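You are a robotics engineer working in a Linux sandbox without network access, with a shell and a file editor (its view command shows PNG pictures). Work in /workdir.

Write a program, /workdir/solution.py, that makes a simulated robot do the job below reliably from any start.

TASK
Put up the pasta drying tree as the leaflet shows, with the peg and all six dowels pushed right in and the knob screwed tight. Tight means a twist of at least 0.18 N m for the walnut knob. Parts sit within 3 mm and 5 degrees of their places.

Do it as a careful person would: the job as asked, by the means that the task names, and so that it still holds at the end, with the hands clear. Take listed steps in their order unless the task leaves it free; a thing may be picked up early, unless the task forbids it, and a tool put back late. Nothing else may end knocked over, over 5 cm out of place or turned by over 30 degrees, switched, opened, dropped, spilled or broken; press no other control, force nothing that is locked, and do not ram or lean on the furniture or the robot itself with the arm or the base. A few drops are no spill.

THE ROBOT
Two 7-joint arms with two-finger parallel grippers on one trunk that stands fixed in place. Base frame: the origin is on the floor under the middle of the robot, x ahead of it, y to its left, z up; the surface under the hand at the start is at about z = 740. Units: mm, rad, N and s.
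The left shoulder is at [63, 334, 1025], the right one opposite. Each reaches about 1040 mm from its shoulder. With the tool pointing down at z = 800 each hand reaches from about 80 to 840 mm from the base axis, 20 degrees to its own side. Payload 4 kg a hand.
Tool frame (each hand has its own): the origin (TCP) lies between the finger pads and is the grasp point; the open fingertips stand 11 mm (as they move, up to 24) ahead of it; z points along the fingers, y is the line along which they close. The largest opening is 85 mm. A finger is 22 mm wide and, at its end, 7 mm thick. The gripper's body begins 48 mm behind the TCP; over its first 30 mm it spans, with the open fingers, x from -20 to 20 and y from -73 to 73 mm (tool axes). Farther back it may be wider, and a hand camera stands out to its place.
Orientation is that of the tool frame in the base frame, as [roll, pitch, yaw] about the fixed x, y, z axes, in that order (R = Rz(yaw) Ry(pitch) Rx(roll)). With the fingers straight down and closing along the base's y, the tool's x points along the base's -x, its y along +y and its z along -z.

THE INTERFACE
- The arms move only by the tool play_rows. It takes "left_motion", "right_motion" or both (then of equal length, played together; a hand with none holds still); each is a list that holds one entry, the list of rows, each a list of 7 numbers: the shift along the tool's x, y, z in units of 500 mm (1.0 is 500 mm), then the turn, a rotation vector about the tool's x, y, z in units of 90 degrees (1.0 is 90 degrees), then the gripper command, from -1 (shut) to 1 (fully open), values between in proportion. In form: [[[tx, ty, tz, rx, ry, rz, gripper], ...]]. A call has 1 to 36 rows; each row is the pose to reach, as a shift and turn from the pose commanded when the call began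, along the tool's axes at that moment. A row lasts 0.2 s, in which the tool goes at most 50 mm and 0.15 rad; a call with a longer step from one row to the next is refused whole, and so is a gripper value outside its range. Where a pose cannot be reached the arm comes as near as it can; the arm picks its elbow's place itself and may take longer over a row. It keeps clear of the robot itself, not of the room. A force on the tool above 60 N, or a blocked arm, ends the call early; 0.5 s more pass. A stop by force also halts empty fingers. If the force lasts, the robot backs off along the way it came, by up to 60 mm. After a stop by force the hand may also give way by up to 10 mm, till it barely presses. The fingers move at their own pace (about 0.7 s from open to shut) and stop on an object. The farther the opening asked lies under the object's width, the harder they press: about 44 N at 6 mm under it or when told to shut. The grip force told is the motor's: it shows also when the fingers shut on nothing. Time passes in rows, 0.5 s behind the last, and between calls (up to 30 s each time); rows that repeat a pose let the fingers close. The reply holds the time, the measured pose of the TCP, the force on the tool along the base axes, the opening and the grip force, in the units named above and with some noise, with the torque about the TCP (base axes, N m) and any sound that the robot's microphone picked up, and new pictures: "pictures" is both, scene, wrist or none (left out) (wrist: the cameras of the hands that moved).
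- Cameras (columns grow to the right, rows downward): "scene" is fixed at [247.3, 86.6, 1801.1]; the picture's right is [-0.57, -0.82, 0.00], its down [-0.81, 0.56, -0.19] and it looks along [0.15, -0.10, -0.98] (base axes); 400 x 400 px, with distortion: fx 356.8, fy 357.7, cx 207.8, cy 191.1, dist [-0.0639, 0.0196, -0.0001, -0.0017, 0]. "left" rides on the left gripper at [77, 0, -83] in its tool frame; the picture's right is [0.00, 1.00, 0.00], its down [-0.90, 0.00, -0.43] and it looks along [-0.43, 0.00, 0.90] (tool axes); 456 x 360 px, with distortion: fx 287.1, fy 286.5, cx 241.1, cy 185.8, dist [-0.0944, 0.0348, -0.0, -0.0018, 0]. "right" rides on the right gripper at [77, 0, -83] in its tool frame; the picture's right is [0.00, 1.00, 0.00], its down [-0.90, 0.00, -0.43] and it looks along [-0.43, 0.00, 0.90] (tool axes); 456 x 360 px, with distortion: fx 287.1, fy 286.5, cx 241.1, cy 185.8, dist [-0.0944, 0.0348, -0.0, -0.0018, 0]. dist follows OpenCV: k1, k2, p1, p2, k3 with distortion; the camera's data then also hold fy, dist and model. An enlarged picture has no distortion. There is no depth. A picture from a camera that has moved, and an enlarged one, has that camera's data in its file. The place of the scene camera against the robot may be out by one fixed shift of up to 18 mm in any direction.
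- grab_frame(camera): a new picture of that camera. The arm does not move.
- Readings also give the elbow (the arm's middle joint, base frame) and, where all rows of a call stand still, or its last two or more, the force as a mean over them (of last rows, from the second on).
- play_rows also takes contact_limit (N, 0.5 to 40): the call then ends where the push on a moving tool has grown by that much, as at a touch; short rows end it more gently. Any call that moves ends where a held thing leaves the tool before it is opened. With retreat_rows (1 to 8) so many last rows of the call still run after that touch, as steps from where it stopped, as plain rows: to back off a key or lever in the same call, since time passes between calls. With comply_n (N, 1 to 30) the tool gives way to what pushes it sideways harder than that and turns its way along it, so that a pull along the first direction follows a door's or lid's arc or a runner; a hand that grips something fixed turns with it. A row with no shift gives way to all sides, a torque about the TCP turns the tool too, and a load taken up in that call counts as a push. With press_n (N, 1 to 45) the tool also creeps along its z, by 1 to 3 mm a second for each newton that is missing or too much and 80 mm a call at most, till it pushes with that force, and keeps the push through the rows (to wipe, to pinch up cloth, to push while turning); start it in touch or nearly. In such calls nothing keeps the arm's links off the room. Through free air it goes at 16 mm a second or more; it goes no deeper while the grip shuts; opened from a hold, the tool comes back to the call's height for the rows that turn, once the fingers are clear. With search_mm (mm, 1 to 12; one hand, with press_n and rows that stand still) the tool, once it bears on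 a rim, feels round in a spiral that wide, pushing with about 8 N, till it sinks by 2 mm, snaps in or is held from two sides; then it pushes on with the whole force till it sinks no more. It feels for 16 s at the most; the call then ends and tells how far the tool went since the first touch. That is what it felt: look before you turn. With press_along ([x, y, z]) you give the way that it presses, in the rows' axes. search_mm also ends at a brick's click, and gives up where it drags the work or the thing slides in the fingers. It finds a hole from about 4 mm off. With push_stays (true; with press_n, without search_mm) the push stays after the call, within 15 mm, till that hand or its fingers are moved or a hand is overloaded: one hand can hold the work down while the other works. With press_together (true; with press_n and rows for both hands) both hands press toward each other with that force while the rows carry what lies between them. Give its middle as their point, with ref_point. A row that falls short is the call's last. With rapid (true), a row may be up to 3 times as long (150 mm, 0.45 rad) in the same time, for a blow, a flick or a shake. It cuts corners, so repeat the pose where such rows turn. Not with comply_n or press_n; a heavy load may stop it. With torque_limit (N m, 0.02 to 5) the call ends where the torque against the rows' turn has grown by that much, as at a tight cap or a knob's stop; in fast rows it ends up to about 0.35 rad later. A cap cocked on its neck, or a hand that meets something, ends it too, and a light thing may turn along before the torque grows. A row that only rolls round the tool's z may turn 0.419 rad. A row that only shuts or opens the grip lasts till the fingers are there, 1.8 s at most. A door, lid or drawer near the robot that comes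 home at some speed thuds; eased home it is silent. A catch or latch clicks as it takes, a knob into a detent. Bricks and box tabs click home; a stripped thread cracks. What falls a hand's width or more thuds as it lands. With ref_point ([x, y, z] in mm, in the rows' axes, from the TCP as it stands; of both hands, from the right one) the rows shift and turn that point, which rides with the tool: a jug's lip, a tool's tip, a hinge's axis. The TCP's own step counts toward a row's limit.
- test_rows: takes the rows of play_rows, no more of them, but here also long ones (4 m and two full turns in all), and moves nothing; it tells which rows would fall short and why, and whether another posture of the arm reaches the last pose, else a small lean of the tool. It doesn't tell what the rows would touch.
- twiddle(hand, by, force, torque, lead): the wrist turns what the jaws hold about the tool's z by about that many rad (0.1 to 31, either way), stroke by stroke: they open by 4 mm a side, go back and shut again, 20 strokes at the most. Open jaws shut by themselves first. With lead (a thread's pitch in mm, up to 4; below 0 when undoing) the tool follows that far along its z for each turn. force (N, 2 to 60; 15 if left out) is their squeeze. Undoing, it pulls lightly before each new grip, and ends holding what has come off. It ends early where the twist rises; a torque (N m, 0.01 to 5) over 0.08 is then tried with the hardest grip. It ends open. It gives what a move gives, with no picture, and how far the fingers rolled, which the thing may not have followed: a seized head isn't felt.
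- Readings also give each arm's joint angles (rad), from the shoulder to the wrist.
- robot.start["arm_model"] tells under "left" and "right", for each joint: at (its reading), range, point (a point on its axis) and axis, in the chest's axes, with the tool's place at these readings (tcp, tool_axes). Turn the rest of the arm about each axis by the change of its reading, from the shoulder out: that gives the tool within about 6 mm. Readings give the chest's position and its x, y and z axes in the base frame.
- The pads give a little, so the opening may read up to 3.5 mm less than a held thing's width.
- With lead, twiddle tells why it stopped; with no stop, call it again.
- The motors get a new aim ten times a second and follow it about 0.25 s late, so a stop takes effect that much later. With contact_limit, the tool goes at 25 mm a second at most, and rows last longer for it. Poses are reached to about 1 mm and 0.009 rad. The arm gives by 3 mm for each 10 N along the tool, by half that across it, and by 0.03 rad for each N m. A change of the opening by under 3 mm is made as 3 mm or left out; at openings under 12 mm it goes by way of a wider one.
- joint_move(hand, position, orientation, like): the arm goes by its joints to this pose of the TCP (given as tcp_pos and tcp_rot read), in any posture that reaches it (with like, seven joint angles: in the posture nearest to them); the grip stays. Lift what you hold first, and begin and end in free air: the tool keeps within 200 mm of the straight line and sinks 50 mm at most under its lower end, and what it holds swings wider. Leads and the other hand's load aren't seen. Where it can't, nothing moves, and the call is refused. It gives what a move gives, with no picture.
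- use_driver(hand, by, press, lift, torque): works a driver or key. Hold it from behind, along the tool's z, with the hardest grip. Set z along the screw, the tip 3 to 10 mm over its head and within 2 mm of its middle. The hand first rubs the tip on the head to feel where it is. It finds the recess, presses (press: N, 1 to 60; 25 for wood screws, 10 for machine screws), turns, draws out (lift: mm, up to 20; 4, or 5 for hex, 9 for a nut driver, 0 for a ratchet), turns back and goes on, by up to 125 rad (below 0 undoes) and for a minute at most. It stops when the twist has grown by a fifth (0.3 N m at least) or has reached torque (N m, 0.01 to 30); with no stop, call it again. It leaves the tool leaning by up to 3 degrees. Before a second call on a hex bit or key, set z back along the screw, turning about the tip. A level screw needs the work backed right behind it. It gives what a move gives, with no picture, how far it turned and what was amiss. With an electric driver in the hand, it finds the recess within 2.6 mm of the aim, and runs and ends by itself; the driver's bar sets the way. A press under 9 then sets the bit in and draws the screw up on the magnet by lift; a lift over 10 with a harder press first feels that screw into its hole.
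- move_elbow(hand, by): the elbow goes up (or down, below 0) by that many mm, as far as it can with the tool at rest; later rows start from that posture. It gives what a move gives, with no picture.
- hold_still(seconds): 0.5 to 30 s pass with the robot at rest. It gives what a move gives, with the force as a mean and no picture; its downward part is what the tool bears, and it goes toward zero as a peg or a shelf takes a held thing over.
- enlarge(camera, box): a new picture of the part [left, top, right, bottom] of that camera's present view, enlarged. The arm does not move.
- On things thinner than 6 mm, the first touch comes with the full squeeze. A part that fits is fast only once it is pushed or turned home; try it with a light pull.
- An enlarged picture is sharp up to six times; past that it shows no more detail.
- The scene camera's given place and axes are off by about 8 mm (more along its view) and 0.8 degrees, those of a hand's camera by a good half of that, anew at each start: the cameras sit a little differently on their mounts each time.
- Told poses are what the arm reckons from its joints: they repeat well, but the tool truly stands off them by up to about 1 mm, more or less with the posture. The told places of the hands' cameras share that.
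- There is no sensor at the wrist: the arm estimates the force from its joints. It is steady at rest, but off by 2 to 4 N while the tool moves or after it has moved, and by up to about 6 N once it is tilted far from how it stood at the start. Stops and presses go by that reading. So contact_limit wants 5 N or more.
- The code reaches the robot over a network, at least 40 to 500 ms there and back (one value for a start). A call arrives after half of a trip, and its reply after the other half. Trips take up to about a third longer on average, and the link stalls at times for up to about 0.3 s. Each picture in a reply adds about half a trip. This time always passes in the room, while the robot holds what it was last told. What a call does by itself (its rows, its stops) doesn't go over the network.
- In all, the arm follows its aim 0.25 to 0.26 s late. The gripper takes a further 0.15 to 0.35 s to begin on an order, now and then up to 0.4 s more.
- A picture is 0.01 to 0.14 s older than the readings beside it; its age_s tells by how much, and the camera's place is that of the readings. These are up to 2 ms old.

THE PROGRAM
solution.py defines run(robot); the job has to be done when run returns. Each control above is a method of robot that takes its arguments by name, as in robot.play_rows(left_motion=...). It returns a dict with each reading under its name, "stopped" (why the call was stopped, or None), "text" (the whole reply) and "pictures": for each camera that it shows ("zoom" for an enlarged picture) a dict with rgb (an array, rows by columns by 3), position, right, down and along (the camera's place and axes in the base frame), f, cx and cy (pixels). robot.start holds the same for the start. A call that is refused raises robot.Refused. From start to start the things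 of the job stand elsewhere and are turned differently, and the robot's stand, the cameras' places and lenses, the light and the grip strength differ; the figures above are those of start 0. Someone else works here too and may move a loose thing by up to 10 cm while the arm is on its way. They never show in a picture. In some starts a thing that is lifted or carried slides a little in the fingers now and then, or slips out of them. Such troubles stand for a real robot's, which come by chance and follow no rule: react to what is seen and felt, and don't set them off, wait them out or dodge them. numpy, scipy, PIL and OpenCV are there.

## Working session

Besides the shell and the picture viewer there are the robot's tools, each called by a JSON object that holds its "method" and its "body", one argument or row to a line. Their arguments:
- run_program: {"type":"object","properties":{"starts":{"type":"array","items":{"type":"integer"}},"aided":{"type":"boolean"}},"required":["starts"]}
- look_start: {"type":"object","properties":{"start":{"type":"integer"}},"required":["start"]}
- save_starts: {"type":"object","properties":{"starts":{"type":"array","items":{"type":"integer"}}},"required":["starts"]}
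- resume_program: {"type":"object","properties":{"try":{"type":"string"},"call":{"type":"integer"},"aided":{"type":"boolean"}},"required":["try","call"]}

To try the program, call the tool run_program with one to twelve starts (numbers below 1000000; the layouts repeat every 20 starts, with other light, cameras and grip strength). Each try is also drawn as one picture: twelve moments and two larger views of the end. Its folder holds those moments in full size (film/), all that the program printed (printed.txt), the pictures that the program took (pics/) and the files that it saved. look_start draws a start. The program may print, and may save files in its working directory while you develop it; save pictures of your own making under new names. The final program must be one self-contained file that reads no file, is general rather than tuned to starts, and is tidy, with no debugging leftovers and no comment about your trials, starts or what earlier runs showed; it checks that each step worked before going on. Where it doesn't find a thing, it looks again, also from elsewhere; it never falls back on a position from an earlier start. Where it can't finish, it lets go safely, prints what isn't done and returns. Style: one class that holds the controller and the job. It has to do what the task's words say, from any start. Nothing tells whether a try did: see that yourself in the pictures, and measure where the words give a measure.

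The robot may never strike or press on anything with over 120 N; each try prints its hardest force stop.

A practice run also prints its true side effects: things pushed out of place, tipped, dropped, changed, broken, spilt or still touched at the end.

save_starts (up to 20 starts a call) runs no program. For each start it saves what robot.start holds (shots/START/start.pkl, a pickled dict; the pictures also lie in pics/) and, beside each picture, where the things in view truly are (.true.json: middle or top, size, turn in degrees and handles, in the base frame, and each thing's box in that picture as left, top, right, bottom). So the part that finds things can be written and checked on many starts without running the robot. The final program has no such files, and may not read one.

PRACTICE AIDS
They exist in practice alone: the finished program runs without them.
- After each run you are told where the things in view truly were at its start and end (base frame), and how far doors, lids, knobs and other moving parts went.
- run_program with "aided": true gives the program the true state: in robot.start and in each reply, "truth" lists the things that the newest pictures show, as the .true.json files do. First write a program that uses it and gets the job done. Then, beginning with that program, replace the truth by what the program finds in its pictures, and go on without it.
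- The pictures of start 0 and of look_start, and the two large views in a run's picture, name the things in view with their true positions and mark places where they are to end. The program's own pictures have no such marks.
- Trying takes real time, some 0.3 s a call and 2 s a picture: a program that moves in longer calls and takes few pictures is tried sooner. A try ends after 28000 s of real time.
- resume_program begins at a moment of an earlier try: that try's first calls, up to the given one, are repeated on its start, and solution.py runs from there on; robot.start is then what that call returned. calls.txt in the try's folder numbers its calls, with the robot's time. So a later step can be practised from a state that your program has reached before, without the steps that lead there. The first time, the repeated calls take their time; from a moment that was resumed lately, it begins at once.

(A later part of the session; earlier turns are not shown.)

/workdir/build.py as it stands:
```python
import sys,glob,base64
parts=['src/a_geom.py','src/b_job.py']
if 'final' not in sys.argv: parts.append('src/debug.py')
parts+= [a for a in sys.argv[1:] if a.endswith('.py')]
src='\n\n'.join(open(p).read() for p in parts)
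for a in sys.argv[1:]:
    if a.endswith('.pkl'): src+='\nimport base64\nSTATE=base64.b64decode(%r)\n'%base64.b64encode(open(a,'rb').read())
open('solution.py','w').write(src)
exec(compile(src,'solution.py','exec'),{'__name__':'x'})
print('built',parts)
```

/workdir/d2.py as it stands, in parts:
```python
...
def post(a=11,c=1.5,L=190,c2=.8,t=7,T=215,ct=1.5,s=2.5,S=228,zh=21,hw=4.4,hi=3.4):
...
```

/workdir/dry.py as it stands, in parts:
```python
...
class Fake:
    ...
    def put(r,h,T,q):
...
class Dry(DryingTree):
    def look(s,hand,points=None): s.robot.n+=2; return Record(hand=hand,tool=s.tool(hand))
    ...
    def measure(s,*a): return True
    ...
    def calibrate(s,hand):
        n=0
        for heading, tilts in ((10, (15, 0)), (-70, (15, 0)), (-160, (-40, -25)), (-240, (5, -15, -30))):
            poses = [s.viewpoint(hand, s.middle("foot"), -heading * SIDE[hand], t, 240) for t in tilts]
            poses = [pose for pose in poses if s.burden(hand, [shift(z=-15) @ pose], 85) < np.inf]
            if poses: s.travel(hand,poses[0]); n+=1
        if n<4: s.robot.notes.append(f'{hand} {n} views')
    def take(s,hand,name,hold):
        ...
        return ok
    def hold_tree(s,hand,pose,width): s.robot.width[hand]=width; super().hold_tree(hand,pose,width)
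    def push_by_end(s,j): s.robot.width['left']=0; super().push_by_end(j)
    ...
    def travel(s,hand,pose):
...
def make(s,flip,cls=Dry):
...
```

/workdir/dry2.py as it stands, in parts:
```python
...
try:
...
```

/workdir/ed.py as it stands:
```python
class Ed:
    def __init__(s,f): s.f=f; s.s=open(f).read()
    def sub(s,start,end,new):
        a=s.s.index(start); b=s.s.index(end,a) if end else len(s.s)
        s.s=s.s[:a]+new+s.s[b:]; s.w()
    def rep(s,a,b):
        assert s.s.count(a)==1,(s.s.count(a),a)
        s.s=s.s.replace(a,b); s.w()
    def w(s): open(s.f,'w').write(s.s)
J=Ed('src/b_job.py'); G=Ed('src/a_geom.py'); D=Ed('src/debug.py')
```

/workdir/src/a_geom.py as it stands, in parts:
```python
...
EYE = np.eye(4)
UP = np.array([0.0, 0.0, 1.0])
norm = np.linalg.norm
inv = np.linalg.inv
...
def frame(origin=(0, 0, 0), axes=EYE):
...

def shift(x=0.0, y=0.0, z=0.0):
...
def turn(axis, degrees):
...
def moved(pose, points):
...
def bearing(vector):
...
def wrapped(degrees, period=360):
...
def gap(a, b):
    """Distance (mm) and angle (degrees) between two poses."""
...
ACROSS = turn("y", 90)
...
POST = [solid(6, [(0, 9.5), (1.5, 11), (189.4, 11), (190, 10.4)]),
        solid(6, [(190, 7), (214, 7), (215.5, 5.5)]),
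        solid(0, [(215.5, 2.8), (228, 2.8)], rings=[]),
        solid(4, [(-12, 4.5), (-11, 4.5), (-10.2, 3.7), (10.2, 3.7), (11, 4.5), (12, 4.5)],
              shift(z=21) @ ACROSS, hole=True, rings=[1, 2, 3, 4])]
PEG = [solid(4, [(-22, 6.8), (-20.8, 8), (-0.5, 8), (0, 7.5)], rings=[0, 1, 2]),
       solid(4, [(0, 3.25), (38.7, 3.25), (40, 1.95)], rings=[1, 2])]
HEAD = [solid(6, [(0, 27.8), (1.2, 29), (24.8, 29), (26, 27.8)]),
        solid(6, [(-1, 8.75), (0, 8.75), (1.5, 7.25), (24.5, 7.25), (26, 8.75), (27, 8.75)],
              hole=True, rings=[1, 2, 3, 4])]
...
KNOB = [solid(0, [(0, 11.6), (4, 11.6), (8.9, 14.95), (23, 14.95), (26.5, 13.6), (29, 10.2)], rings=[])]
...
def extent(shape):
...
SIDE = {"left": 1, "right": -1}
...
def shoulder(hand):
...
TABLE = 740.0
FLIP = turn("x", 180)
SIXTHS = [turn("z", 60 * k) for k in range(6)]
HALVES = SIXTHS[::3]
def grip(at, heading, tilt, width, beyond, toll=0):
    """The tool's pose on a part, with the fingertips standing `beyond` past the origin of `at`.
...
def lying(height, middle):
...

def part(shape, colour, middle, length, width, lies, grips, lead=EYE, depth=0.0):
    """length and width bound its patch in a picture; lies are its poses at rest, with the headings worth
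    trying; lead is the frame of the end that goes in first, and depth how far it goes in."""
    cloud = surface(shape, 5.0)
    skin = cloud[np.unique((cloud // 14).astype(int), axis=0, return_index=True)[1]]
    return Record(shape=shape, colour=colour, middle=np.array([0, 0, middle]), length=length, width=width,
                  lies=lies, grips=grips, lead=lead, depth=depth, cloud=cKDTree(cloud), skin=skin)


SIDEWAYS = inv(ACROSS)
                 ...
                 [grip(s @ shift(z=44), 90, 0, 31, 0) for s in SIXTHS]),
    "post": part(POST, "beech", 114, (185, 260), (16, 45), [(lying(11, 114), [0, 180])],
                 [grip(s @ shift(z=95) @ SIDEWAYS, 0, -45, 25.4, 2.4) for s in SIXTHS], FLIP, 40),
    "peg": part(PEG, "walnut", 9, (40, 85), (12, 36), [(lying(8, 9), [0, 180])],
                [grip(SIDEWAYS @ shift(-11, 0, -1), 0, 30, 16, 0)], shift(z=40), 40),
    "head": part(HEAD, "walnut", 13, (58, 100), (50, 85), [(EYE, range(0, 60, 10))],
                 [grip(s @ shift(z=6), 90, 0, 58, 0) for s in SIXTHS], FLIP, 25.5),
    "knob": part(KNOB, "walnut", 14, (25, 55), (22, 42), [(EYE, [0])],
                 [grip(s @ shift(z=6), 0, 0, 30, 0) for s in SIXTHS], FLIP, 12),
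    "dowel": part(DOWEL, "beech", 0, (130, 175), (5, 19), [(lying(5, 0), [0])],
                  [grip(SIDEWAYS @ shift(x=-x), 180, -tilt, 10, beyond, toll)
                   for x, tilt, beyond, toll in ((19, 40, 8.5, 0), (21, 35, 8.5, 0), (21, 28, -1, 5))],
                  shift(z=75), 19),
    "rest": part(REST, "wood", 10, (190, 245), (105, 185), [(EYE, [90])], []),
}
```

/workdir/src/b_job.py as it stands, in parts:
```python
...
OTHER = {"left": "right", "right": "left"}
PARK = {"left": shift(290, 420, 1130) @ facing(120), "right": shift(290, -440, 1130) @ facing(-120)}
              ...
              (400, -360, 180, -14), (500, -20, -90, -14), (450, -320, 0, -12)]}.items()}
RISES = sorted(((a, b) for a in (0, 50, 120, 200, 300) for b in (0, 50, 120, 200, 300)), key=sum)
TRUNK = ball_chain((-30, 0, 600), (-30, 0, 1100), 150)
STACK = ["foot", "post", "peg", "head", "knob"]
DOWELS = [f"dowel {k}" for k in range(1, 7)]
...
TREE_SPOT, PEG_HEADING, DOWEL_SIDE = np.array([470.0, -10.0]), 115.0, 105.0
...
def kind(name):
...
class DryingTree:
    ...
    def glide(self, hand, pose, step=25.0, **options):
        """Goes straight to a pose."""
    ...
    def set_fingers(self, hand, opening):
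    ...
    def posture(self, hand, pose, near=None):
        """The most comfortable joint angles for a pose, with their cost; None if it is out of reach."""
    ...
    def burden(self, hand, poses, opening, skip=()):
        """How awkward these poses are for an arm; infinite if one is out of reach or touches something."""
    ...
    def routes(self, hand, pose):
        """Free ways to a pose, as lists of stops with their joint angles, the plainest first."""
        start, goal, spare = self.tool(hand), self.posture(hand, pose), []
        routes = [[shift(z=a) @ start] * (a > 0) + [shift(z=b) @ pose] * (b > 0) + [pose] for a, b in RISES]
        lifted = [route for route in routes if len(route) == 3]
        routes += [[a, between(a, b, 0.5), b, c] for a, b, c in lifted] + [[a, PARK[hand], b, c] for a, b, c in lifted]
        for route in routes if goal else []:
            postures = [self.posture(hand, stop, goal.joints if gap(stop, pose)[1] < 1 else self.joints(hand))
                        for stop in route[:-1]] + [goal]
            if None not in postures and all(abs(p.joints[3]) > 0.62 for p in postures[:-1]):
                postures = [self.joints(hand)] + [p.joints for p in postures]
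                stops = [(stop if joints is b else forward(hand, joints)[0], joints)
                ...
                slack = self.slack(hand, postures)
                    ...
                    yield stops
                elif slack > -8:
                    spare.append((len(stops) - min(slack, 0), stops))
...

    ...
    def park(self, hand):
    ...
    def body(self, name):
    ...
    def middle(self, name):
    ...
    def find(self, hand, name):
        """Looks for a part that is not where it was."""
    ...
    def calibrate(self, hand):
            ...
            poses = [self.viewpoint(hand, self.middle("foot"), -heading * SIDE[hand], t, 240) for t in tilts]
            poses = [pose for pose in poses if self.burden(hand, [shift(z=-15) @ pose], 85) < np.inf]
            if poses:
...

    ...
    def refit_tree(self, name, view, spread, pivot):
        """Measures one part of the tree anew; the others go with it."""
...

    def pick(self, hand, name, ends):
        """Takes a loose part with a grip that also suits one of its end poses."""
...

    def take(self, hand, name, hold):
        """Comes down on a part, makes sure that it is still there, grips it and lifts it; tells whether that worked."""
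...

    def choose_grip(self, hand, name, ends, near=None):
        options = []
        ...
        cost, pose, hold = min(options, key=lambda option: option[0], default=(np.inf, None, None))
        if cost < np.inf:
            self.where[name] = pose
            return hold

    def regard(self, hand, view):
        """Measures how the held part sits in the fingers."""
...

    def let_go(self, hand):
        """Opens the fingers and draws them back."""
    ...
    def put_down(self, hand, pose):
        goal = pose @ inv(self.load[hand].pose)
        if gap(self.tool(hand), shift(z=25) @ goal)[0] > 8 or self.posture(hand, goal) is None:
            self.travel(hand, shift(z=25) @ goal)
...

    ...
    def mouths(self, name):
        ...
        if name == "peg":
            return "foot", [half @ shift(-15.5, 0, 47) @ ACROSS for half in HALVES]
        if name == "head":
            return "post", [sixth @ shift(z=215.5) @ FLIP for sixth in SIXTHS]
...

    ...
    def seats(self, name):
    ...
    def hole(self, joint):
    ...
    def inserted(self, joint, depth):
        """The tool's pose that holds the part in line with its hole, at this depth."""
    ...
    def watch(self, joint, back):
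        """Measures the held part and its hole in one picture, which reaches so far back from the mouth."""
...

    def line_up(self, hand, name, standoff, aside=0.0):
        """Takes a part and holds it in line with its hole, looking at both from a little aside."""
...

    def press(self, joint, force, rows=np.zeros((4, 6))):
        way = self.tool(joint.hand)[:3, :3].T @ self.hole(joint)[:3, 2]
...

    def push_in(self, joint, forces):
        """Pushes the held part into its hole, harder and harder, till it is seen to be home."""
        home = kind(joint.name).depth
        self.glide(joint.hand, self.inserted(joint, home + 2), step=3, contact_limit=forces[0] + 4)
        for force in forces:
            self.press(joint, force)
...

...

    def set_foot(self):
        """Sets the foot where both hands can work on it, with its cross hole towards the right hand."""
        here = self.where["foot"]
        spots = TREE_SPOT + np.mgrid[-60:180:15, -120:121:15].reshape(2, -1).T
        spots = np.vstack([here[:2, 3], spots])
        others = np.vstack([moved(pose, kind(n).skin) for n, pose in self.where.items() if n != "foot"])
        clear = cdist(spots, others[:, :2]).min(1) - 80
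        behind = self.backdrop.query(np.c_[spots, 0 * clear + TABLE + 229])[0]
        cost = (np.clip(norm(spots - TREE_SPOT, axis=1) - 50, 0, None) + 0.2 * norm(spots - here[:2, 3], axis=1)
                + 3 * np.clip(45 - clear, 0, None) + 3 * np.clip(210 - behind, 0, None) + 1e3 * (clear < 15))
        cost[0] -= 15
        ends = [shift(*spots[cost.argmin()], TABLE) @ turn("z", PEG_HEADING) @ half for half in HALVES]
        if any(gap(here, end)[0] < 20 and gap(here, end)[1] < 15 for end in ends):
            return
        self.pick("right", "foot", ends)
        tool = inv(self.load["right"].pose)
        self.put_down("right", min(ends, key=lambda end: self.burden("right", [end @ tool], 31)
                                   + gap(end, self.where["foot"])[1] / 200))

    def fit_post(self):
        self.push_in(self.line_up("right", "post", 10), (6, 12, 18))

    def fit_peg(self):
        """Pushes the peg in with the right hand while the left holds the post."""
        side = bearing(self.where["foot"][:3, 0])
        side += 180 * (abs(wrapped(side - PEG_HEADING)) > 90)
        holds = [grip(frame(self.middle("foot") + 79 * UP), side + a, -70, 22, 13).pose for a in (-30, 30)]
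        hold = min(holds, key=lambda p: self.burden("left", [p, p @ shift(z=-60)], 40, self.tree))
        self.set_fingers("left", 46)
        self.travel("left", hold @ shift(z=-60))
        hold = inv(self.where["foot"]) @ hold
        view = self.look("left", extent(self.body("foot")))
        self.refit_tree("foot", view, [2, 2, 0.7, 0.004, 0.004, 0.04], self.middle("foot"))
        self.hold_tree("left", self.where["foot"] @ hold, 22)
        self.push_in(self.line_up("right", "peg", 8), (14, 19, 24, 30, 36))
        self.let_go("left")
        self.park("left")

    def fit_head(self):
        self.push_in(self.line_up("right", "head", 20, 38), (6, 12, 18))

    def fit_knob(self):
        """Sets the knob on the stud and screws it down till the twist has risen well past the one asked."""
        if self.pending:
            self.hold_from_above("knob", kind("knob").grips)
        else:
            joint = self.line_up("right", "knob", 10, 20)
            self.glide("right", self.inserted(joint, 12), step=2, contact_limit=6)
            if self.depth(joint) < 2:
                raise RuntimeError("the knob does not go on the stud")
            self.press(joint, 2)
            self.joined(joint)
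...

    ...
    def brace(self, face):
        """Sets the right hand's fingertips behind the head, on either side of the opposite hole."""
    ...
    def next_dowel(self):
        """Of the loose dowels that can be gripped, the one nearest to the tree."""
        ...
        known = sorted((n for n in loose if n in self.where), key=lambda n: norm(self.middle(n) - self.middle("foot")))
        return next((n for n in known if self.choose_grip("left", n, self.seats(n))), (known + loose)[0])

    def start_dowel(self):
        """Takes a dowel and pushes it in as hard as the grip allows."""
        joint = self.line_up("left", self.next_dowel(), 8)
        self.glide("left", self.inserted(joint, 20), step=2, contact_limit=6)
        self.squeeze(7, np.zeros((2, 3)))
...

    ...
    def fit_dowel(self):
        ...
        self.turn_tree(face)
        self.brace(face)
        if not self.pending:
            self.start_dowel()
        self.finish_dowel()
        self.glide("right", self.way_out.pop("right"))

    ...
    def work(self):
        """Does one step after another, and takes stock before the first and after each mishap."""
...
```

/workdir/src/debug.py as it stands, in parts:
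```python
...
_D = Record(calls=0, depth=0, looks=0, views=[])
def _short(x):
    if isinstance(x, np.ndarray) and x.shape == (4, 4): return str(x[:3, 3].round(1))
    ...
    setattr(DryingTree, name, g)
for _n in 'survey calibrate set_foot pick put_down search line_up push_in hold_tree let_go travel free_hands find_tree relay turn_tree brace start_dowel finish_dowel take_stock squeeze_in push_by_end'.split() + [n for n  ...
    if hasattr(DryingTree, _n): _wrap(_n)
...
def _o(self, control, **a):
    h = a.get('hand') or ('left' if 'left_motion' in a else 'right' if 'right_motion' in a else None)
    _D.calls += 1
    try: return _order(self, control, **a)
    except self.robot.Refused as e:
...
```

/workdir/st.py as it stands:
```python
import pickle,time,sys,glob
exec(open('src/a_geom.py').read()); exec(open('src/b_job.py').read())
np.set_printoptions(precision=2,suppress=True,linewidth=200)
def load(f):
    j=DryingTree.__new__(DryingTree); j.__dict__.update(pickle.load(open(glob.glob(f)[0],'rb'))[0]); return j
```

```bash
cd /workdir && python3 - <<'E'
from ed import *
J.rep('''RISES = sorted(((a, b) for a in (0, 50, 120, 200, 300) for b in (0, 50, 120, 200, 300)), key=sum)
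''','''EXITS = [(0, 0), (50, 0), (120, 0), (0, 130), (200, 0), (80, 150), (300, 0)]
''')
J.rep('''        routes = [[shift(z=a) @ start] * (a > 0) + [shift(z=b) @ pose] * (b > 0) + [pose] for a, b in RISES]
''','''        exits = [[[shift(z=up) @ end @ shift(z=-back)] * (up + back > 0) for up, back in EXITS] for end in (start, pose)]
        routes = [exits[0][a] + exits[1][b] + [pose] for a, b in sorted(np.ndindex(len(EXITS), len(EXITS)), key=sum)]
''')
J.rep('''            poses = [pose for pose in poses if self.burden(hand, [shift(z=-15) @ pose], 85) < np.inf]''',
'''            poses = [pose for pose in poses if self.burden(hand, [pose, shift(z=-15) @ pose], 85) < 2.5]''')
J.sub('    def pick(self','    def take(self','''    def pick(self, hand, name, ends, grips):
        """Takes a loose part with one of these grips that also suits one of its end poses."""
        for _ in range(5):
            if name not in self.where:
                self.find(hand, name)
            hold = self.choose_grip(hand, name, ends, grips)
            if not hold:
                raise RuntimeError(f"there is no way to grip the {name}")
            self.set_fingers(hand, hold.opening)
            self.travel(hand, shift(z=60) @ self.where[name] @ hold.pose)
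            if not self.measure(hand, name):
                self.find(hand, name)
                continue
            hold = self.choose_grip(hand, name, ends, grips, near=self.tool(hand))
            if hold and gap(self.tool(hand), self.where[name] @ hold.pose)[1] < 25 and self.take(hand, name, hold):
                return
        raise RuntimeError(f"the {name} could not be taken")

''')
J.sub('    def choose_grip(self','    def regard(self','''    def grip_options(self, hand, name, lie, grips):
        """The ways in which an arm can grip a part that lies so, the easiest first."""
        options = []
        for pose in [lie, lie @ FLIP] if name in DOWELS else [lie]:
            for hold in grips:
                tool = pose @ hold.pose
                for play in (20, 11) if abs(tool[2, 1]) < 0.15 and tool[2, 2] < -0.5 else ():
                    cost = self.burden(hand, [tool, shift(z=60) @ tool], hold.width + play, [name]) + 6 / play
                    options.append(Record(**vars(hold), lie=pose, opening=hold.width + play, cost=cost + hold.toll))
        return sorted((option for option in options if option.cost < np.inf), key=lambda option: option.cost)

    def choose_grip(self, hand, name, ends, grips, near=None):
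        options = self.grip_options(hand, name, self.where[name], grips)
        for hold in options:
            hold.cost += min(self.burden(hand, [end @ hold.pose], hold.width, [name, *self.tree]) for end in ends)
            hold.cost += 0 if near is None else gap(hold.lie @ hold.pose, near)[1] / 30
        hold = min(options, key=lambda option: option.cost, default=None)
        if hold and hold.cost < np.inf:
            self.where[name] = hold.lie
            return hold

    def carry(self, hand, name, ends, grips):
        """Moves a loose part to whichever of these poses suits the arm."""
        self.pick(hand, name, ends, grips)
        load = self.load[hand]
        self.put_down(hand, min(ends, key=lambda end: gap(end, load.origin)[1] / 200 + self.burden(
            hand, [end @ inv(load.pose), shift(z=25) @ end @ inv(load.pose)], load.width + 16)))

    def relay(self, hand, name, shun=()):
        """Lays a part at a free place, so turned that this hand can grip it well for its joint."""
        part, lie = kind(name), self.where[name]
        lie = shift(*-self.middle(name)[:2], TABLE - extent(self.body(name))[:, 2].min()) @ lie
        others = [moved(pose, kind(n).skin) for n, pose in self.where.items() if n != name]
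        others = cKDTree(np.vstack([*others, *shun, self.backdrop.data]))

        def crowding(end):
            return (max(70 - others.query(moved(end, part.skin))[0].min(), 0) / 20
                    + norm((moved(end, part.middle) - self.middle(name))[:2]) / 400)

        ends = []
        for heading in range(0, 360, 30):
            end = min((shift(x, y * SIDE[hand]) @ turn("z", heading) @ lie
                       for x in range(400, 601, 40) for y in range(60, 421, 40)), key=crowding)
            ends += [(hold.cost + crowding(end), end) for hold in self.grip_options(hand, name, end, part.grips)[:1]]
        ends = [end for _, end in sorted(ends, key=lambda option: option[0])[:4]]
        for carrier in (hand, OTHER[hand]) if ends else ():
            if self.choose_grip(carrier, name, ends, part.spare):
                self.park(OTHER[carrier])
                self.carry(carrier, name, ends, part.spare)
                return self.park(carrier)
        raise RuntimeError(f"there is no way to grip the {name}")

    def lay_ready(self, hand, name):
        """Makes sure that a part lies where and how a hand can grip it for its joint."""
        if name not in self.where:
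            self.find(hand, name)
        if not any(hold.cost < 8 for hold in self.grip_options(hand, name, self.where[name], kind(name).grips)):
            self.relay(hand, name)

''')
J.rep('''        if gap(self.tool(hand), shift(z=25) @ goal)[0] > 8 or self.posture(hand, goal) is None:''','''        if max(gap(self.tool(hand), shift(z=25) @ goal)) > 8:''')
J.sub('    def line_up(self','    def press(self','''    def bring(self, hand, name, standoff, aside=0.0):
        """Takes a part and brings it before its hole, a little aside so that the camera sees both."""
        self.pick(hand, name, self.seats(name), kind(name).grips)
        host, mouths = self.mouths(name)
        joints = [Record(hand=hand, name=name, host=host, mouth=m, standoff=standoff, aside=aside) for m in mouths]
        joint = min(joints, key=lambda j: self.burden(
            hand, [self.inserted(j, -standoff), self.inserted(j, kind(name).depth)], self.load[hand].width, self.tree))
        self.travel(hand, self.inserted(joint, -standoff - 15) @ shift(x=-aside))
        return joint

    def line_up(self, joint):
        hand, aside = joint.hand, shift(x=-joint.aside)
        for _ in range(4):
            self.glide(hand, self.inserted(joint, -joint.standoff) @ aside)
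            self.watch(joint, joint.standoff + 40)
            distance, angle = gap(self.tool(hand), self.inserted(joint, -joint.standoff) @ aside)
            if distance < 3 and angle < 2:
                self.glide(hand, self.inserted(joint, -joint.standoff))
                self.way_out[hand] = self.inserted(joint, -joint.standoff - 15)
                return
        raise RuntimeError(f"the {joint.name} does not come in line")

''')
J.rep('''        home = kind(joint.name).depth
        self.glide(joint.hand, self.inserted(joint, home + 2)''','''        home = kind(joint.name).depth
        self.line_up(joint)
        self.glide(joint.hand, self.inserted(joint, home + 2)''')
J.sub('    def set_foot(self','    def fit_knob(self','''    def set_foot(self):
        """Sets the foot where both hands can work on it, with its cross hole towards the right hand.
        Loose parts that lie in the way are laid aside first."""
        here = self.where["foot"]
        spots = np.vstack([here[:2, 3], TREE_SPOT + np.mgrid[-45:106:15, -90:91:15].reshape(2, -1).T])
        clear = {name: cdist(spots, moved(pose, kind(name).skin)[:, :2]).min(1) - 80
                 for name, pose in self.where.items() if name != "foot"}
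        behind = self.backdrop.query(np.c_[spots, np.full(len(spots), TABLE + 229)])[0]
        away = norm(spots - TREE_SPOT, axis=1)
        cost = np.clip(away - 50, 0, None) + 0.2 * norm(spots - here[:2, 3], axis=1) + 3 * np.clip(210 - behind, 0, None)
        for name, room in clear.items():
            cost += np.clip(90 - 2 * room, 0, 60 if name in STACK else 500) + 30 * (room < 15)
        best = (cost - 15 * (np.arange(len(spots)) == 0)).argmin()
        ends = [shift(*spots[best], TABLE) @ turn("z", PEG_HEADING) @ half for half in HALVES]
        for name in STACK:
            if name in clear and clear[name][best] < 15:
                self.relay("right", name, [moved(ends[0], kind("foot").skin * [1.3, 1.3, 1])])
        if not any(gap(here, end)[0] < 20 and gap(here, end)[1] < 15 for end in ends):
            self.carry("right", "foot", ends, kind("foot").grips)

    def fit_post(self):
        self.lay_ready("right", "post")
        self.push_in(self.bring("right", "post", 10), (6, 12, 18))

    def fit_peg(self):
        """Pushes the peg in with the right hand while the left holds the post."""
        self.lay_ready("right", "peg")
        joint = self.bring("right", "peg", 8)
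        side = bearing(self.hole(joint)[:3, 2])
        holds = [grip(frame(self.middle("foot") + 79 * UP), side + a, -70, 22, 13).pose for a in (-30, 30)]
        hold = min(holds, key=lambda p: self.burden("left", [p, p @ shift(z=-60)], 40, self.tree))
        self.set_fingers("left", 46)
        self.travel("left", hold @ shift(z=-60))
        hold = inv(self.where["foot"]) @ hold
        view = self.look("left", extent(self.body("foot")))
        self.refit_tree("foot", view, [2, 2, 0.7, 0.004, 0.004, 0.04], self.middle("foot"))
        self.hold_tree("left", self.where["foot"] @ hold, 22)
        self.push_in(joint, (14, 19, 24, 30, 36))
        self.let_go("left")
        self.park("left")

    def fit_head(self):
        self.lay_ready("right", "head")
        self.push_in(self.bring("right", "head", 20, 38), (6, 12, 18))

''')
J.rep('''            joint = self.line_up("right", "knob", 10, 20)
''','''            self.lay_ready("right", "knob")
            joint = self.bring("right", "knob", 10, 20)
            self.line_up(joint)
''')
J.rep('''        return next((n for n in known if self.choose_grip("left", n, self.seats(n))), (known + loose)[0])''',
'''        easy = (n for n in known for hold in self.grip_options("left", n, self.where[n], kind(n).grips) if hold.cost < 4)
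        return next(easy, (known + loose)[0])''')
J.rep('''    def start_dowel(self):
        """Takes a dowel and pushes it in as hard as the grip allows."""
        joint = self.line_up("left", self.next_dowel(), 8)
''','''    def start_dowel(self, name):
        """Takes a dowel and pushes it in as hard as the grip allows."""
        joint = self.bring("left", name, 8)
        self.line_up(joint)
''')
J.rep('''        self.brace(face)
        if not self.pending:
            self.start_dowel()
''','''        if self.pending:
            self.brace(face)
        else:
            name = self.next_dowel()
            self.lay_ready("left", name)
            self.brace(face)
            self.start_dowel(name)
''')
G.rep('def part(shape, colour, middle, length, width, lies, grips, lead=EYE, depth=0.0):','def part(shape, colour, middle, length, width, lies, grips, spare=(), lead=EYE, depth=0.0):')
G.rep('''trying; lead is the frame of the end that goes in first, and depth how far it goes in."""''','''trying; grips suit its joint, spare ones only move it; lead is the frame of the end that goes in first,
    and depth how far it goes in."""''')
G.rep('lies=lies, grips=grips, lead=lead,','lies=lies, grips=grips, spare=[*grips, *spare], lead=lead,')
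G.rep('''0, -45, 25.4, 2.4) for s in SIXTHS], FLIP, 40),''','''0, -45, 25.4, 2.4) for s in SIXTHS],
                 [grip(s @ shift(z=105) @ SIDEWAYS, h, 0, 25.4, 7) for s in SIXTHS for h in (0, 180)], FLIP, 40),''')
G.rep('''0, 30, 16, 0)], shift(z=40), 40),''','''0, 30, 16, 0)],
                [grip(SIDEWAYS @ shift(x=-9), h, 0, 16, 5) for h in (0, 180)], shift(z=40), 40),''')
G.rep('''for s in SIXTHS], FLIP, 25.5),''','''for s in SIXTHS], [], FLIP, 25.5),''')
G.rep('''for s in SIXTHS], FLIP, 12),''','''for s in SIXTHS], [], FLIP, 12),''')
G.rep('''                  shift(z=75), 19),''','''                  [grip(SIDEWAYS, 0, 0, 10, 4)], shift(z=75), 19),''')
D.rep("search line_up push_in","search bring carry line_up push_in")
s=open('dry.py').read()
s=s.replace("s.burden(hand, [shift(z=-15) @ pose], 85) < np.inf","s.burden(hand, [pose,shift(z=-15) @ pose], 85) < 2.5").replace("    def hold_tree(s,","    def relay(s,hand,name,*a): s.robot.notes.append('relay '+name); super().relay(hand,name,*a)\n    def hold_tree(s,")
open('dry.py','w').write(s)
E
cat > dryall.sh <<'E'
export OMP_NUM_THREADS=1 OPENBLAS_NUM_THREADS=1
python3 dry.py $1 $(seq $2 2 $3) > d_a.txt 2>&1 &
python3 dry.py $1 $(seq $(($2+1)) 2 $3) > d_b.txt 2>&1; wait; cat d_a.txt d_b.txt | sort -n | sed 's/The tree is up./OK/; s/, dowel [0-9]//g' | cut -c1-260
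E
bash dryall.sh 1 0 19
```

```text
0 36s 396 [521. -22.] OK []
1 51s 481 [450.  19.] Mishap: the right hand finds no free way. | OK []
2 29s 410 [425. -25.] OK ['relay post', 'left slack -1 to [ 290.  420. 1130.] (3)']
3 54s 421 [440.  20.] OK ['right slack -4 to [447.   6. 941.] (1)']
4 28s 395 [515.   5.] OK []
5 32s 405 [517.  -3.] OK ['relay post']
6 28s 267 [515. -25.] Mishap: the right hand finds no free way. | Not done: knob. ['relay head', 'relay peg', 'right unreachable [ 770. -274. 1110.]']
7 46s 401 [507.  45.] OK ['left jump 2.7 at [ 429.  334. 1110.]']
8 42s 416 [461. -31.] OK ['left jump 2.2 at [ 458.  292. 1110.]', 'relay peg']
9 29s 405 [485.  35.] OK ['relay peg']
10 34s 402 [484.  18.] OK []
11 30s 201 [500. -39.] Mishap: the left hand finds no free way. | Not done: peg, head, knob. ['relay post']
12 27s 419 [440. -40.] OK ['relay post']
13 15s 394 [440.  80.] OK []
14 34s 438 [498.  34.] Mishap: there is no way to grip the knob. | Mishap: the left hand finds no free way. | OK ['relay post', 'right slack -2 to [ 499.   72. 1042.] (3)', 'relay knob', 'left unreachable [ 400. -300. 1110.]', 'left slack -30 to [ 290.  420. 1
15 49s 411 [425. -10.] OK ['left slack -3 to [552. 134. 835.] (6)', 'left slack -3 to [384. 142. 982.] (6)']
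16 19s 404 [425.  80.] OK ['left slack -4 to [484. 259. 835.] (6)', 'left slack -2 to [384. 232. 982.] (6)']
17 22s 402 [515.   5.] OK []
18 34s 387 [485.  35.] OK ['left slack -24 to [ 290.  420. 1130.] (0)', 'right slack -2 to [329. -23. 829.] (2)']
19 32s 426 [499. -37.] OK ['relay post', 'relay peg']
```

```bash
cd /workdir && grep -h "post" runs/008_start7/log.txt runs/009_start7/log.txt | head -8 | cut -c1-200; for s in 1 6 11 14; do python3 dry2.py 1 $s; done; python3 - <<'E'
from dry import *
for s in range(20):
    j=make(s,1); j.where=dict(j.truth)
    for h in SIDE: j.robot.put(h,PARK[h],j.posture(h,PARK[h]).joints)
    j.reading=j.robot.r
    out=[]
    for tilt in (-45,-35,-25):
        g=[grip(x @ shift(z=95) @ SIDEWAYS, 0, tilt, 25.4, 2.4) for x in SIXTHS]
        o=j.grip_options('right','post',j.where['post'],g); out.append(round(o[0].cost,1) if o else None)
    for n in ('peg','head','knob'):
        o=j.grip_options('right',n,j.where[n],kind(n).grips); out.append((n,float(round(o[0].cost,1)) if o else None))
    print(s,j.middle('post'),*out)
E
```

```text
> fit_post() #55
  > pick(right, post, ..) #55
    > search(right, post) #55
      seen #61 {'post': [588.0, -230.0, 751.0]}
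    fit #65 post True score 0.94 at [ 583.4 -228.8  751.3] moved [-6.2  1.4  0.4] rot [ 0.  -0.   0.7]
    fit #69 post True score 0.95 at [ 583.2 -229.1  751.4] moved [-0.2 -0.3  0.1] rot [-0. -0. -0.]
  > line_up(right, post, 10) #71
    fit #76 post True score 0.83 at [505.5  44.2 930.5] moved [-0.2 -0.4  0.3] rot [-0.1 -0.1  0.2]
the right hand finds no free way [('<module>', 6), ('fit_knob', 789), ('bring', 638), ('pick', 447), ('travel', 68), ('travel', 210)]
from [ 450.     19.   1024.41] [-0. -0. -1.] [ 0.38  0.61 -0.69  1.2   0.38  1.46 -0.58] to [ 470.   -128.    830.29] [ 0. -0. -1.] -71.0 namespace(joints=array([ 0.03,  0.71, -0.68,  1.77,  0.57,  0.87,  0.93]), cost=np.float64(0.0))
foot [450.   19.  739.5] room at ends [21.37 22.89]
the right hand finds no free way [('<module>', 6), ('fit_knob', 789), ('bring', 638), ('pick', 447), ('travel', 68), ('travel', 210)]
from [ 515.    -25.   1024.41] [ 0. -0. -1.] [ 0.29  0.66 -0.64  1.09  0.38  1.5   0.63] to [ 770.   -274.    830.29] [ 0. -0. -1.] -76.00000000000001 namespace(joints=array([ 0.01,  1.26, -0.45,  0.39,  0.43,  1.53,  1.64]), cost=np.float64(1.5743818675658772))
foot [515.  -25.  739.5] room at ends [21.37 33.41]
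the left hand finds no free way [('<module>', 6), ('fit_peg', 770), ('travel', 68), ('travel', 210)]
from [ 290.  420. 1130.] [-0. -0. -1.] [-2.32  0.3  -2.32  1.74  0.22  1.61  1.03] to [ 507.06 -106.14  869.57] [-0.1   0.93 -0.34] -84.00000000000003 None
foot [500. -39. 740.] room at ends None
there is no way to grip the knob [('<module>', 6), ('fit_knob', 788), ('lay_ready', 536), ('relay', 53), ('relay', 529)]
0 [ 633. -284.  751.] 1.0 0.9 0.8 ('peg', 1.9) ('head', 0.9) ('knob', 0.7)
1 [ 615. -192.  751.] 1.0 0.8 0.7 ('peg', 1.5) ('head', 1.5) ('knob', 0.7)
2 [ 417. -358.  751.] None None None ('peg', 1.0) ('head', 0.6) ('knob', 0.7)
3 [ 698. -193.  751.] 0.9 0.8 0.7 ('peg', 1.0) ('head', 0.6) ('knob', 0.7)
4 [ 524. -268.  751.] 2.1 1.4 1.0 ('peg', 1.0) ('head', 0.6) ('knob', 0.7)
5 [ 507. -325.  751.] None 2.0 1.2 ('peg', None) ('head', 0.6) ('knob', 0.7)
6 [ 640. -306.  751.] 1.0 0.8 0.7 ('peg', None) ('head', 0.6) ('knob', 2.0)
7 [ 582. -229.  751.] 1.0 0.8 0.7 ('peg', 1.0) ('head', 0.6) ('knob', 0.8)
8 [ 587. -284.  751.] 1.3 0.9 0.9 ('peg', None) ('head', 1.2) ('knob', 0.7)
9 [ 612. -272.  751.] 1.2 0.8 0.9 ('peg', None) ('head', 1.8) ('knob', 0.7)
10 [ 664. -264.  751.] 0.9 0.9 0.7 ('peg', 1.0) ('head', 0.8) ('knob', 0.7)
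11 [ 517. -282.  751.] None 1.5 1.0 ('peg', 1.0) ('head', 0.6) ('knob', 1.3)
12 [ 535. -367.  751.] None 1.5 1.0 ('peg', 1.1) ('head', 0.6) ('knob', 0.7)
13 [ 570. -153.  751.] 1.1 0.8 0.8 ('peg', 1.7) ('head', 0.6) ('knob', 0.7)
14 [ 481. -239.  751.] None None 1.4 ('peg', 1.0) ('head', 0.6) ('knob', None)
15 [ 722. -358.  751.] 0.9 0.9 0.7 ('peg', 1.5) ('head', 0.6) ('knob', 0.7)
16 [ 567. -304.  751.] 1.6 1.2 1.0 ('peg', 1.0) ('head', 0.6) ('knob', 1.0)
17 [ 680. -226.  751.] 0.9 0.8 0.7 ('peg', 1.0) ('head', 0.6) ('knob', 0.7)
18 [ 553. -134.  751.] 1.0 0.8 0.7 ('peg', 1.0) ('head', 0.9) ('knob', 0.7)
19 [ 515. -388.  751.] None 1.7 1.1 ('peg', None) ('head', 0.9) ('knob', 0.7)
```

```bash
cd /workdir && python3 - <<'E'
from ed import *
J.rep('''EXITS = [(0, 0), (50, 0), (120, 0), (0, 130), (200, 0), (80, 150), (300, 0)]
''','''EXITS = [(0, 0, 0), (50, 0, 0), (120, 0, 0), (0, 130, 0), (200, 0, 0), (80, 150, 0), (300, 0, 0), (150, 0, 0.2),
         (150, 0, -0.3)]
''')
J.rep('''        exits = [[[shift(z=up) @ end @ shift(z=-back)] * (up + back > 0) for up, back in EXITS] for end in (start, pose)]
''','''        exits = [[[shift(*inwards * (shoulder(hand) - end[:3, 3])[:2], up) @ end @ shift(z=-back)] * (up + back > 0)
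                  for up, back, inwards in EXITS] for end in (start, pose)]
''')
J.rep('''                elif slack > -8:''','''                elif slack > -14:''')
J.rep('''                    options.append(Record(**vars(hold), lie=pose,''','''                    if cost < np.inf:
                        cost += min(self.burden(hand, [shift(z=z) @ tool for z in (150, 240)], hold.width + play), 3)
                    options.append(Record(**vars(hold), lie=pose,''')
J.rep('''            return "foot", [half @ shift(-15.5, 0, 47) @ ACROSS for half in HALVES]
''','''            far = abs(wrapped(bearing(self.where["foot"][:3, 0]) - PEG_HEADING)) > 90
            return "foot", [HALVES[int(far)] @ shift(-15.5, 0, 47) @ ACROSS]
''')
J.rep('if hold.cost < 4)','if hold.cost < 5)')
J.rep('hold.cost < 8 for','hold.cost < 10 for')
G.sub('    "post": part(','    "dowel": part(','''    "post": part(POST, "beech", 114, (185, 260), (16, 45), [(lying(11, 114), [0, 180])],
                 [grip(s @ shift(z=95) @ SIDEWAYS, 0, tilt, 25.4, 2.4, toll)
                  for s in SIXTHS for tilt, toll in ((-45, 0), (-33, 2))],
                 [grip(s @ shift(z=105) @ SIDEWAYS, heading, tilt, 25.4, 4)
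                  for s in SIXTHS for heading in (0, 180) for tilt in (0, -25)], FLIP, 40),
    "peg": part(PEG, "walnut", 9, (40, 85), (12, 36), [(lying(8, 9), [0, 180])],
                [grip(SIDEWAYS @ shift(-11, 0, -1), 0, 30, 16, 0)],
                [grip(SIDEWAYS @ shift(x=-9), heading, tilt, 16, beyond)
                 for heading in (0, 180) for tilt, beyond in ((0, 5), (-25, 1.5), (25, 1.5))], shift(z=40), 40),
    "head": part(HEAD, "walnut", 13, (58, 100), (50, 85), [(EYE, range(0, 60, 10))],
                 [grip(s @ shift(z=6), 90, 0, 58, 0) for s in SIXTHS],
                 [grip(s @ shift(z=13), 90, -30, 58, 4, 1) for s in SIXTHS], FLIP, 25.5),
    "knob": part(KNOB, "walnut", 14, (25, 55), (22, 42), [(EYE, [0])],
                 [grip(s @ shift(z=6), 0, 0, 30, 0) for s in SIXTHS],
                 [grip(s @ shift(z=15), 0, -30, 30, 6, 1) for s in SIXTHS], FLIP, 12),
''')
E
bash dryall.sh 1 0 19
```

```text
0 54s 396 [521. -22.] OK []
1 53s 396 [450.  19.] OK []
2 42s 410 [425. -25.] OK ['relay post']
3 99s 412 [440.  20.] OK ['right slack -4 to [447.   6. 941.] (1)']
4 47s 396 [515.   5.] OK []
5 47s 391 [517.  -3.] OK ['post toll']
6 38s 427 [515. -25.] OK ['relay head', 'relay peg', 'dowel 1 toll']
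7 68s 404 [507.  45.] OK ['left jump 2.7 at [ 429.  334. 1110.]']
8 77s 416 [461. -31.] OK ['left jump 2.2 at [ 458.  292. 1110.]', 'relay peg']
9 45s 403 [485.  35.] OK ['relay peg']
10 52s 399 [484.  18.] OK []
11 72s 385 [500. -39.] OK ['post toll']
12 52s 420 [440. -40.] OK ['post toll', 'relay dowel 1', 'left slack -13 to [600.  60. 791.] (7)', 'left slack -10 to [ 290.  420. 1130.] (7)', 'dowel 1 toll']
13 24s 394 [440.  80.] OK []
14 47s 388 [498.  34.] OK ['post toll', 'relay knob', 'knob toll']
15 65s 409 [425. -10.] OK []
16 21s 395 [425.  80.] OK ['left slack -2 to [384. 232. 982.] (8)']
17 41s 400 [515.   5.] OK []
18 60s 391 [485.  35.] OK ['left slack -24 to [ 290.  420. 1130.] (0)']
19 62s 410 [499. -37.] OK ['post toll', 'relay peg']
```

```bash
cd /workdir && cat > dry3.py <<'E'
from dry import *
class X(Dry):
    def next_dowel(s):
        print(len(s.tree)-5,[(n[-1],s.middle(n)[:2].round().tolist(),[(round(float(h.cost),1),h.toll,int(bearing(h.lie[:3,2]))) for h in s.grip_options('left',n,s.where[n],kind(n).grips)[:1]]) for n in DOWELS if n not in s.tree])
        return super().next_dowel()
for a in sys.argv[1:]:
    j=make(int(a),1,X); j.work(); print(j.robot.notes)
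E
python3 dry3.py 12 6
```

```text
0 [('1', [448.0, 155.0], [(5.1, 0, 149)]), ('2', [466.0, 184.0], [(5.4, 0, 149)]), ('3', [483.0, 213.0], [(5.4, 0, 149)]), ('4', [501.0, 243.0], [(5.2, 0, 149)]), ('5', [518.0, 272.0], [(3.4, 0, -31)]), ('6', [536.0, 301.0], [(2.8, 0, -31)])]
1 [('1', [448.0, 155.0], []), ('2', [466.0, 184.0], [(5.4, 0, 149)]), ('3', [483.0, 213.0], [(5.4, 0, 149)]), ('4', [501.0, 243.0], [(5.2, 0, 149)]), ('6', [536.0, 301.0], [(2.5, 0, -31)])]
2 [('1', [448.0, 155.0], []), ('2', [466.0, 184.0], [(5.4, 0, 149)]), ('3', [483.0, 213.0], [(5.4, 0, 149)]), ('4', [501.0, 243.0], [(5.2, 0, 149)])]
3 [('2', [466.0, 184.0], [(5.4, 0, 149)]), ('3', [483.0, 213.0], [(5.4, 0, 149)]), ('4', [501.0, 243.0], [(5.2, 0, 149)])]
4 [('3', [483.0, 213.0], [(5.4, 0, 149)]), ('4', [501.0, 243.0], [(5.2, 0, 149)])]
5 [('4', [501.0, 243.0], [(5.0, 0, 149)])]
The tree is up.
['post toll', 'relay dowel 1', 'left slack -13 to [600.  60. 791.] (7)', 'left slack -10 to [ 290.  420. 1130.] (7)', 'dowel 1 toll']
0 [('1', [494.0, 180.0], [(5.8, 0, 150)]), ('2', [510.0, 210.0], [(4.0, 0, -29)]), ('3', [528.0, 239.0], [(3.2, 0, -29)]), ('4', [544.0, 269.0], [(2.8, 0, -29)]), ('5', [562.0, 298.0], [(2.3, 0, -29)]), ('6', [578.0, 328.0], [(1.9, 0, -29)])]
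1 [('1', [494.0, 180.0], [(7.2, 5, -29)]), ('3', [528.0, 239.0], [(3.2, 0, -29)]), ('4', [544.0, 269.0], [(2.8, 0, -29)]), ('5', [562.0, 298.0], [(2.3, 0, -29)]), ('6', [578.0, 328.0], [(1.9, 0, -29)])]
2 [('1', [494.0, 180.0], [(7.2, 5, -29)]), ('4', [544.0, 269.0], [(2.8, 0, -29)]), ('5', [562.0, 298.0], [(2.3, 0, -29)]), ('6', [578.0, 328.0], [(1.9, 0, -29)])]
3 [('1', [494.0, 180.0], [(7.2, 5, -29)]), ('5', [562.0, 298.0], [(2.3, 0, -29)]), ('6', [578.0, 328.0], [(1.9, 0, -29)])]
4 [('1', [494.0, 180.0], [(7.2, 5, -29)]), ('6', [578.0, 328.0], [(1.6, 0, -29)])]
5 [('1', [494.0, 180.0], [(7.2, 5, -29)])]
The tree is up.
['relay head', 'relay peg', 'dowel 1 toll']
```

```bash
cd /workdir && python3 - <<'E'
from ed import *
J.rep('if hold.cost < 5)','if hold.cost < 10)')
J.rep('''        best = (cost - 15''','''        if "rest" in self.where:
            cost += np.clip(300 - norm(spots - self.middle("rest")[:2], axis=1), 0, None)
        best = (cost - 15''')
D.rep('''    _D.calls += 1
    try: return _order''','''    if _D.calls > LIMIT[0] or len(_D.mishaps) > LIMIT[1]: raise SystemError('dev limit')
    _D.calls += 1
    try: return _order''')
D.rep('''def _short(x):''','''LIMIT = [750, 4]
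_D.mishaps = []
_print = print
def print(*a, **k):
    if a and str(a[0]).startswith('Mishap'): _D.mishaps.append(a[0]); a = (a[0], '#%d' % _D.calls)
    _print(*a, **k, flush=True)
def _short(x):''')
E
bash dryall.sh 1 0 19; python3 build.py
```

```text
Still running in the background as job /tmp/bash_jobs.1000/d469c4b45677 (pid 4146).
```

```bash
cat /tmp/bash_jobs.1000/d469c4b45677/stdout
```

```text
0 59s 396 [521. -22.] OK []
1 58s 396 [450.  19.] OK []
2 13s 380 [380. -53.] OK ['relay post']
3 103s 412 [425. -25.] OK ['right slack -4 to [432. -39. 941.] (1)']
4 50s 396 [515.   5.] OK []
5 51s 391 [517.  -3.] OK ['post toll']
6 35s 425 [485. -55.] OK ['relay head', 'relay peg']
7 68s 404 [507.  45.] OK ['left jump 2.7 at [ 429.  334. 1110.]']
8 81s 416 [461. -31.] OK ['left jump 2.2 at [ 458.  292. 1110.]', 'relay peg']
9 48s 403 [485.  35.] OK ['relay peg']
10 44s 392 [515. -25.] OK []
11 83s 385 [500. -39.] OK ['post toll']
12 30s 400 [414. -72.] OK ['post toll']
13 28s 394 [440.  80.] OK []
14 49s 388 [498.  34.] OK ['post toll', 'relay knob', 'knob toll']
15 71s 409 [425. -10.] OK []
16 29s 379 [336.  45.] OK []
17 41s 400 [515. -25.] OK []
18 66s 391 [485.  35.] OK ['left slack -24 to [ 290.  420. 1130.] (0)']
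19 65s 410 [499. -37.] OK ['post toll', 'relay peg']
built ['src/a_geom.py', 'src/b_job.py', 'src/debug.py']
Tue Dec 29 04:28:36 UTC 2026
```

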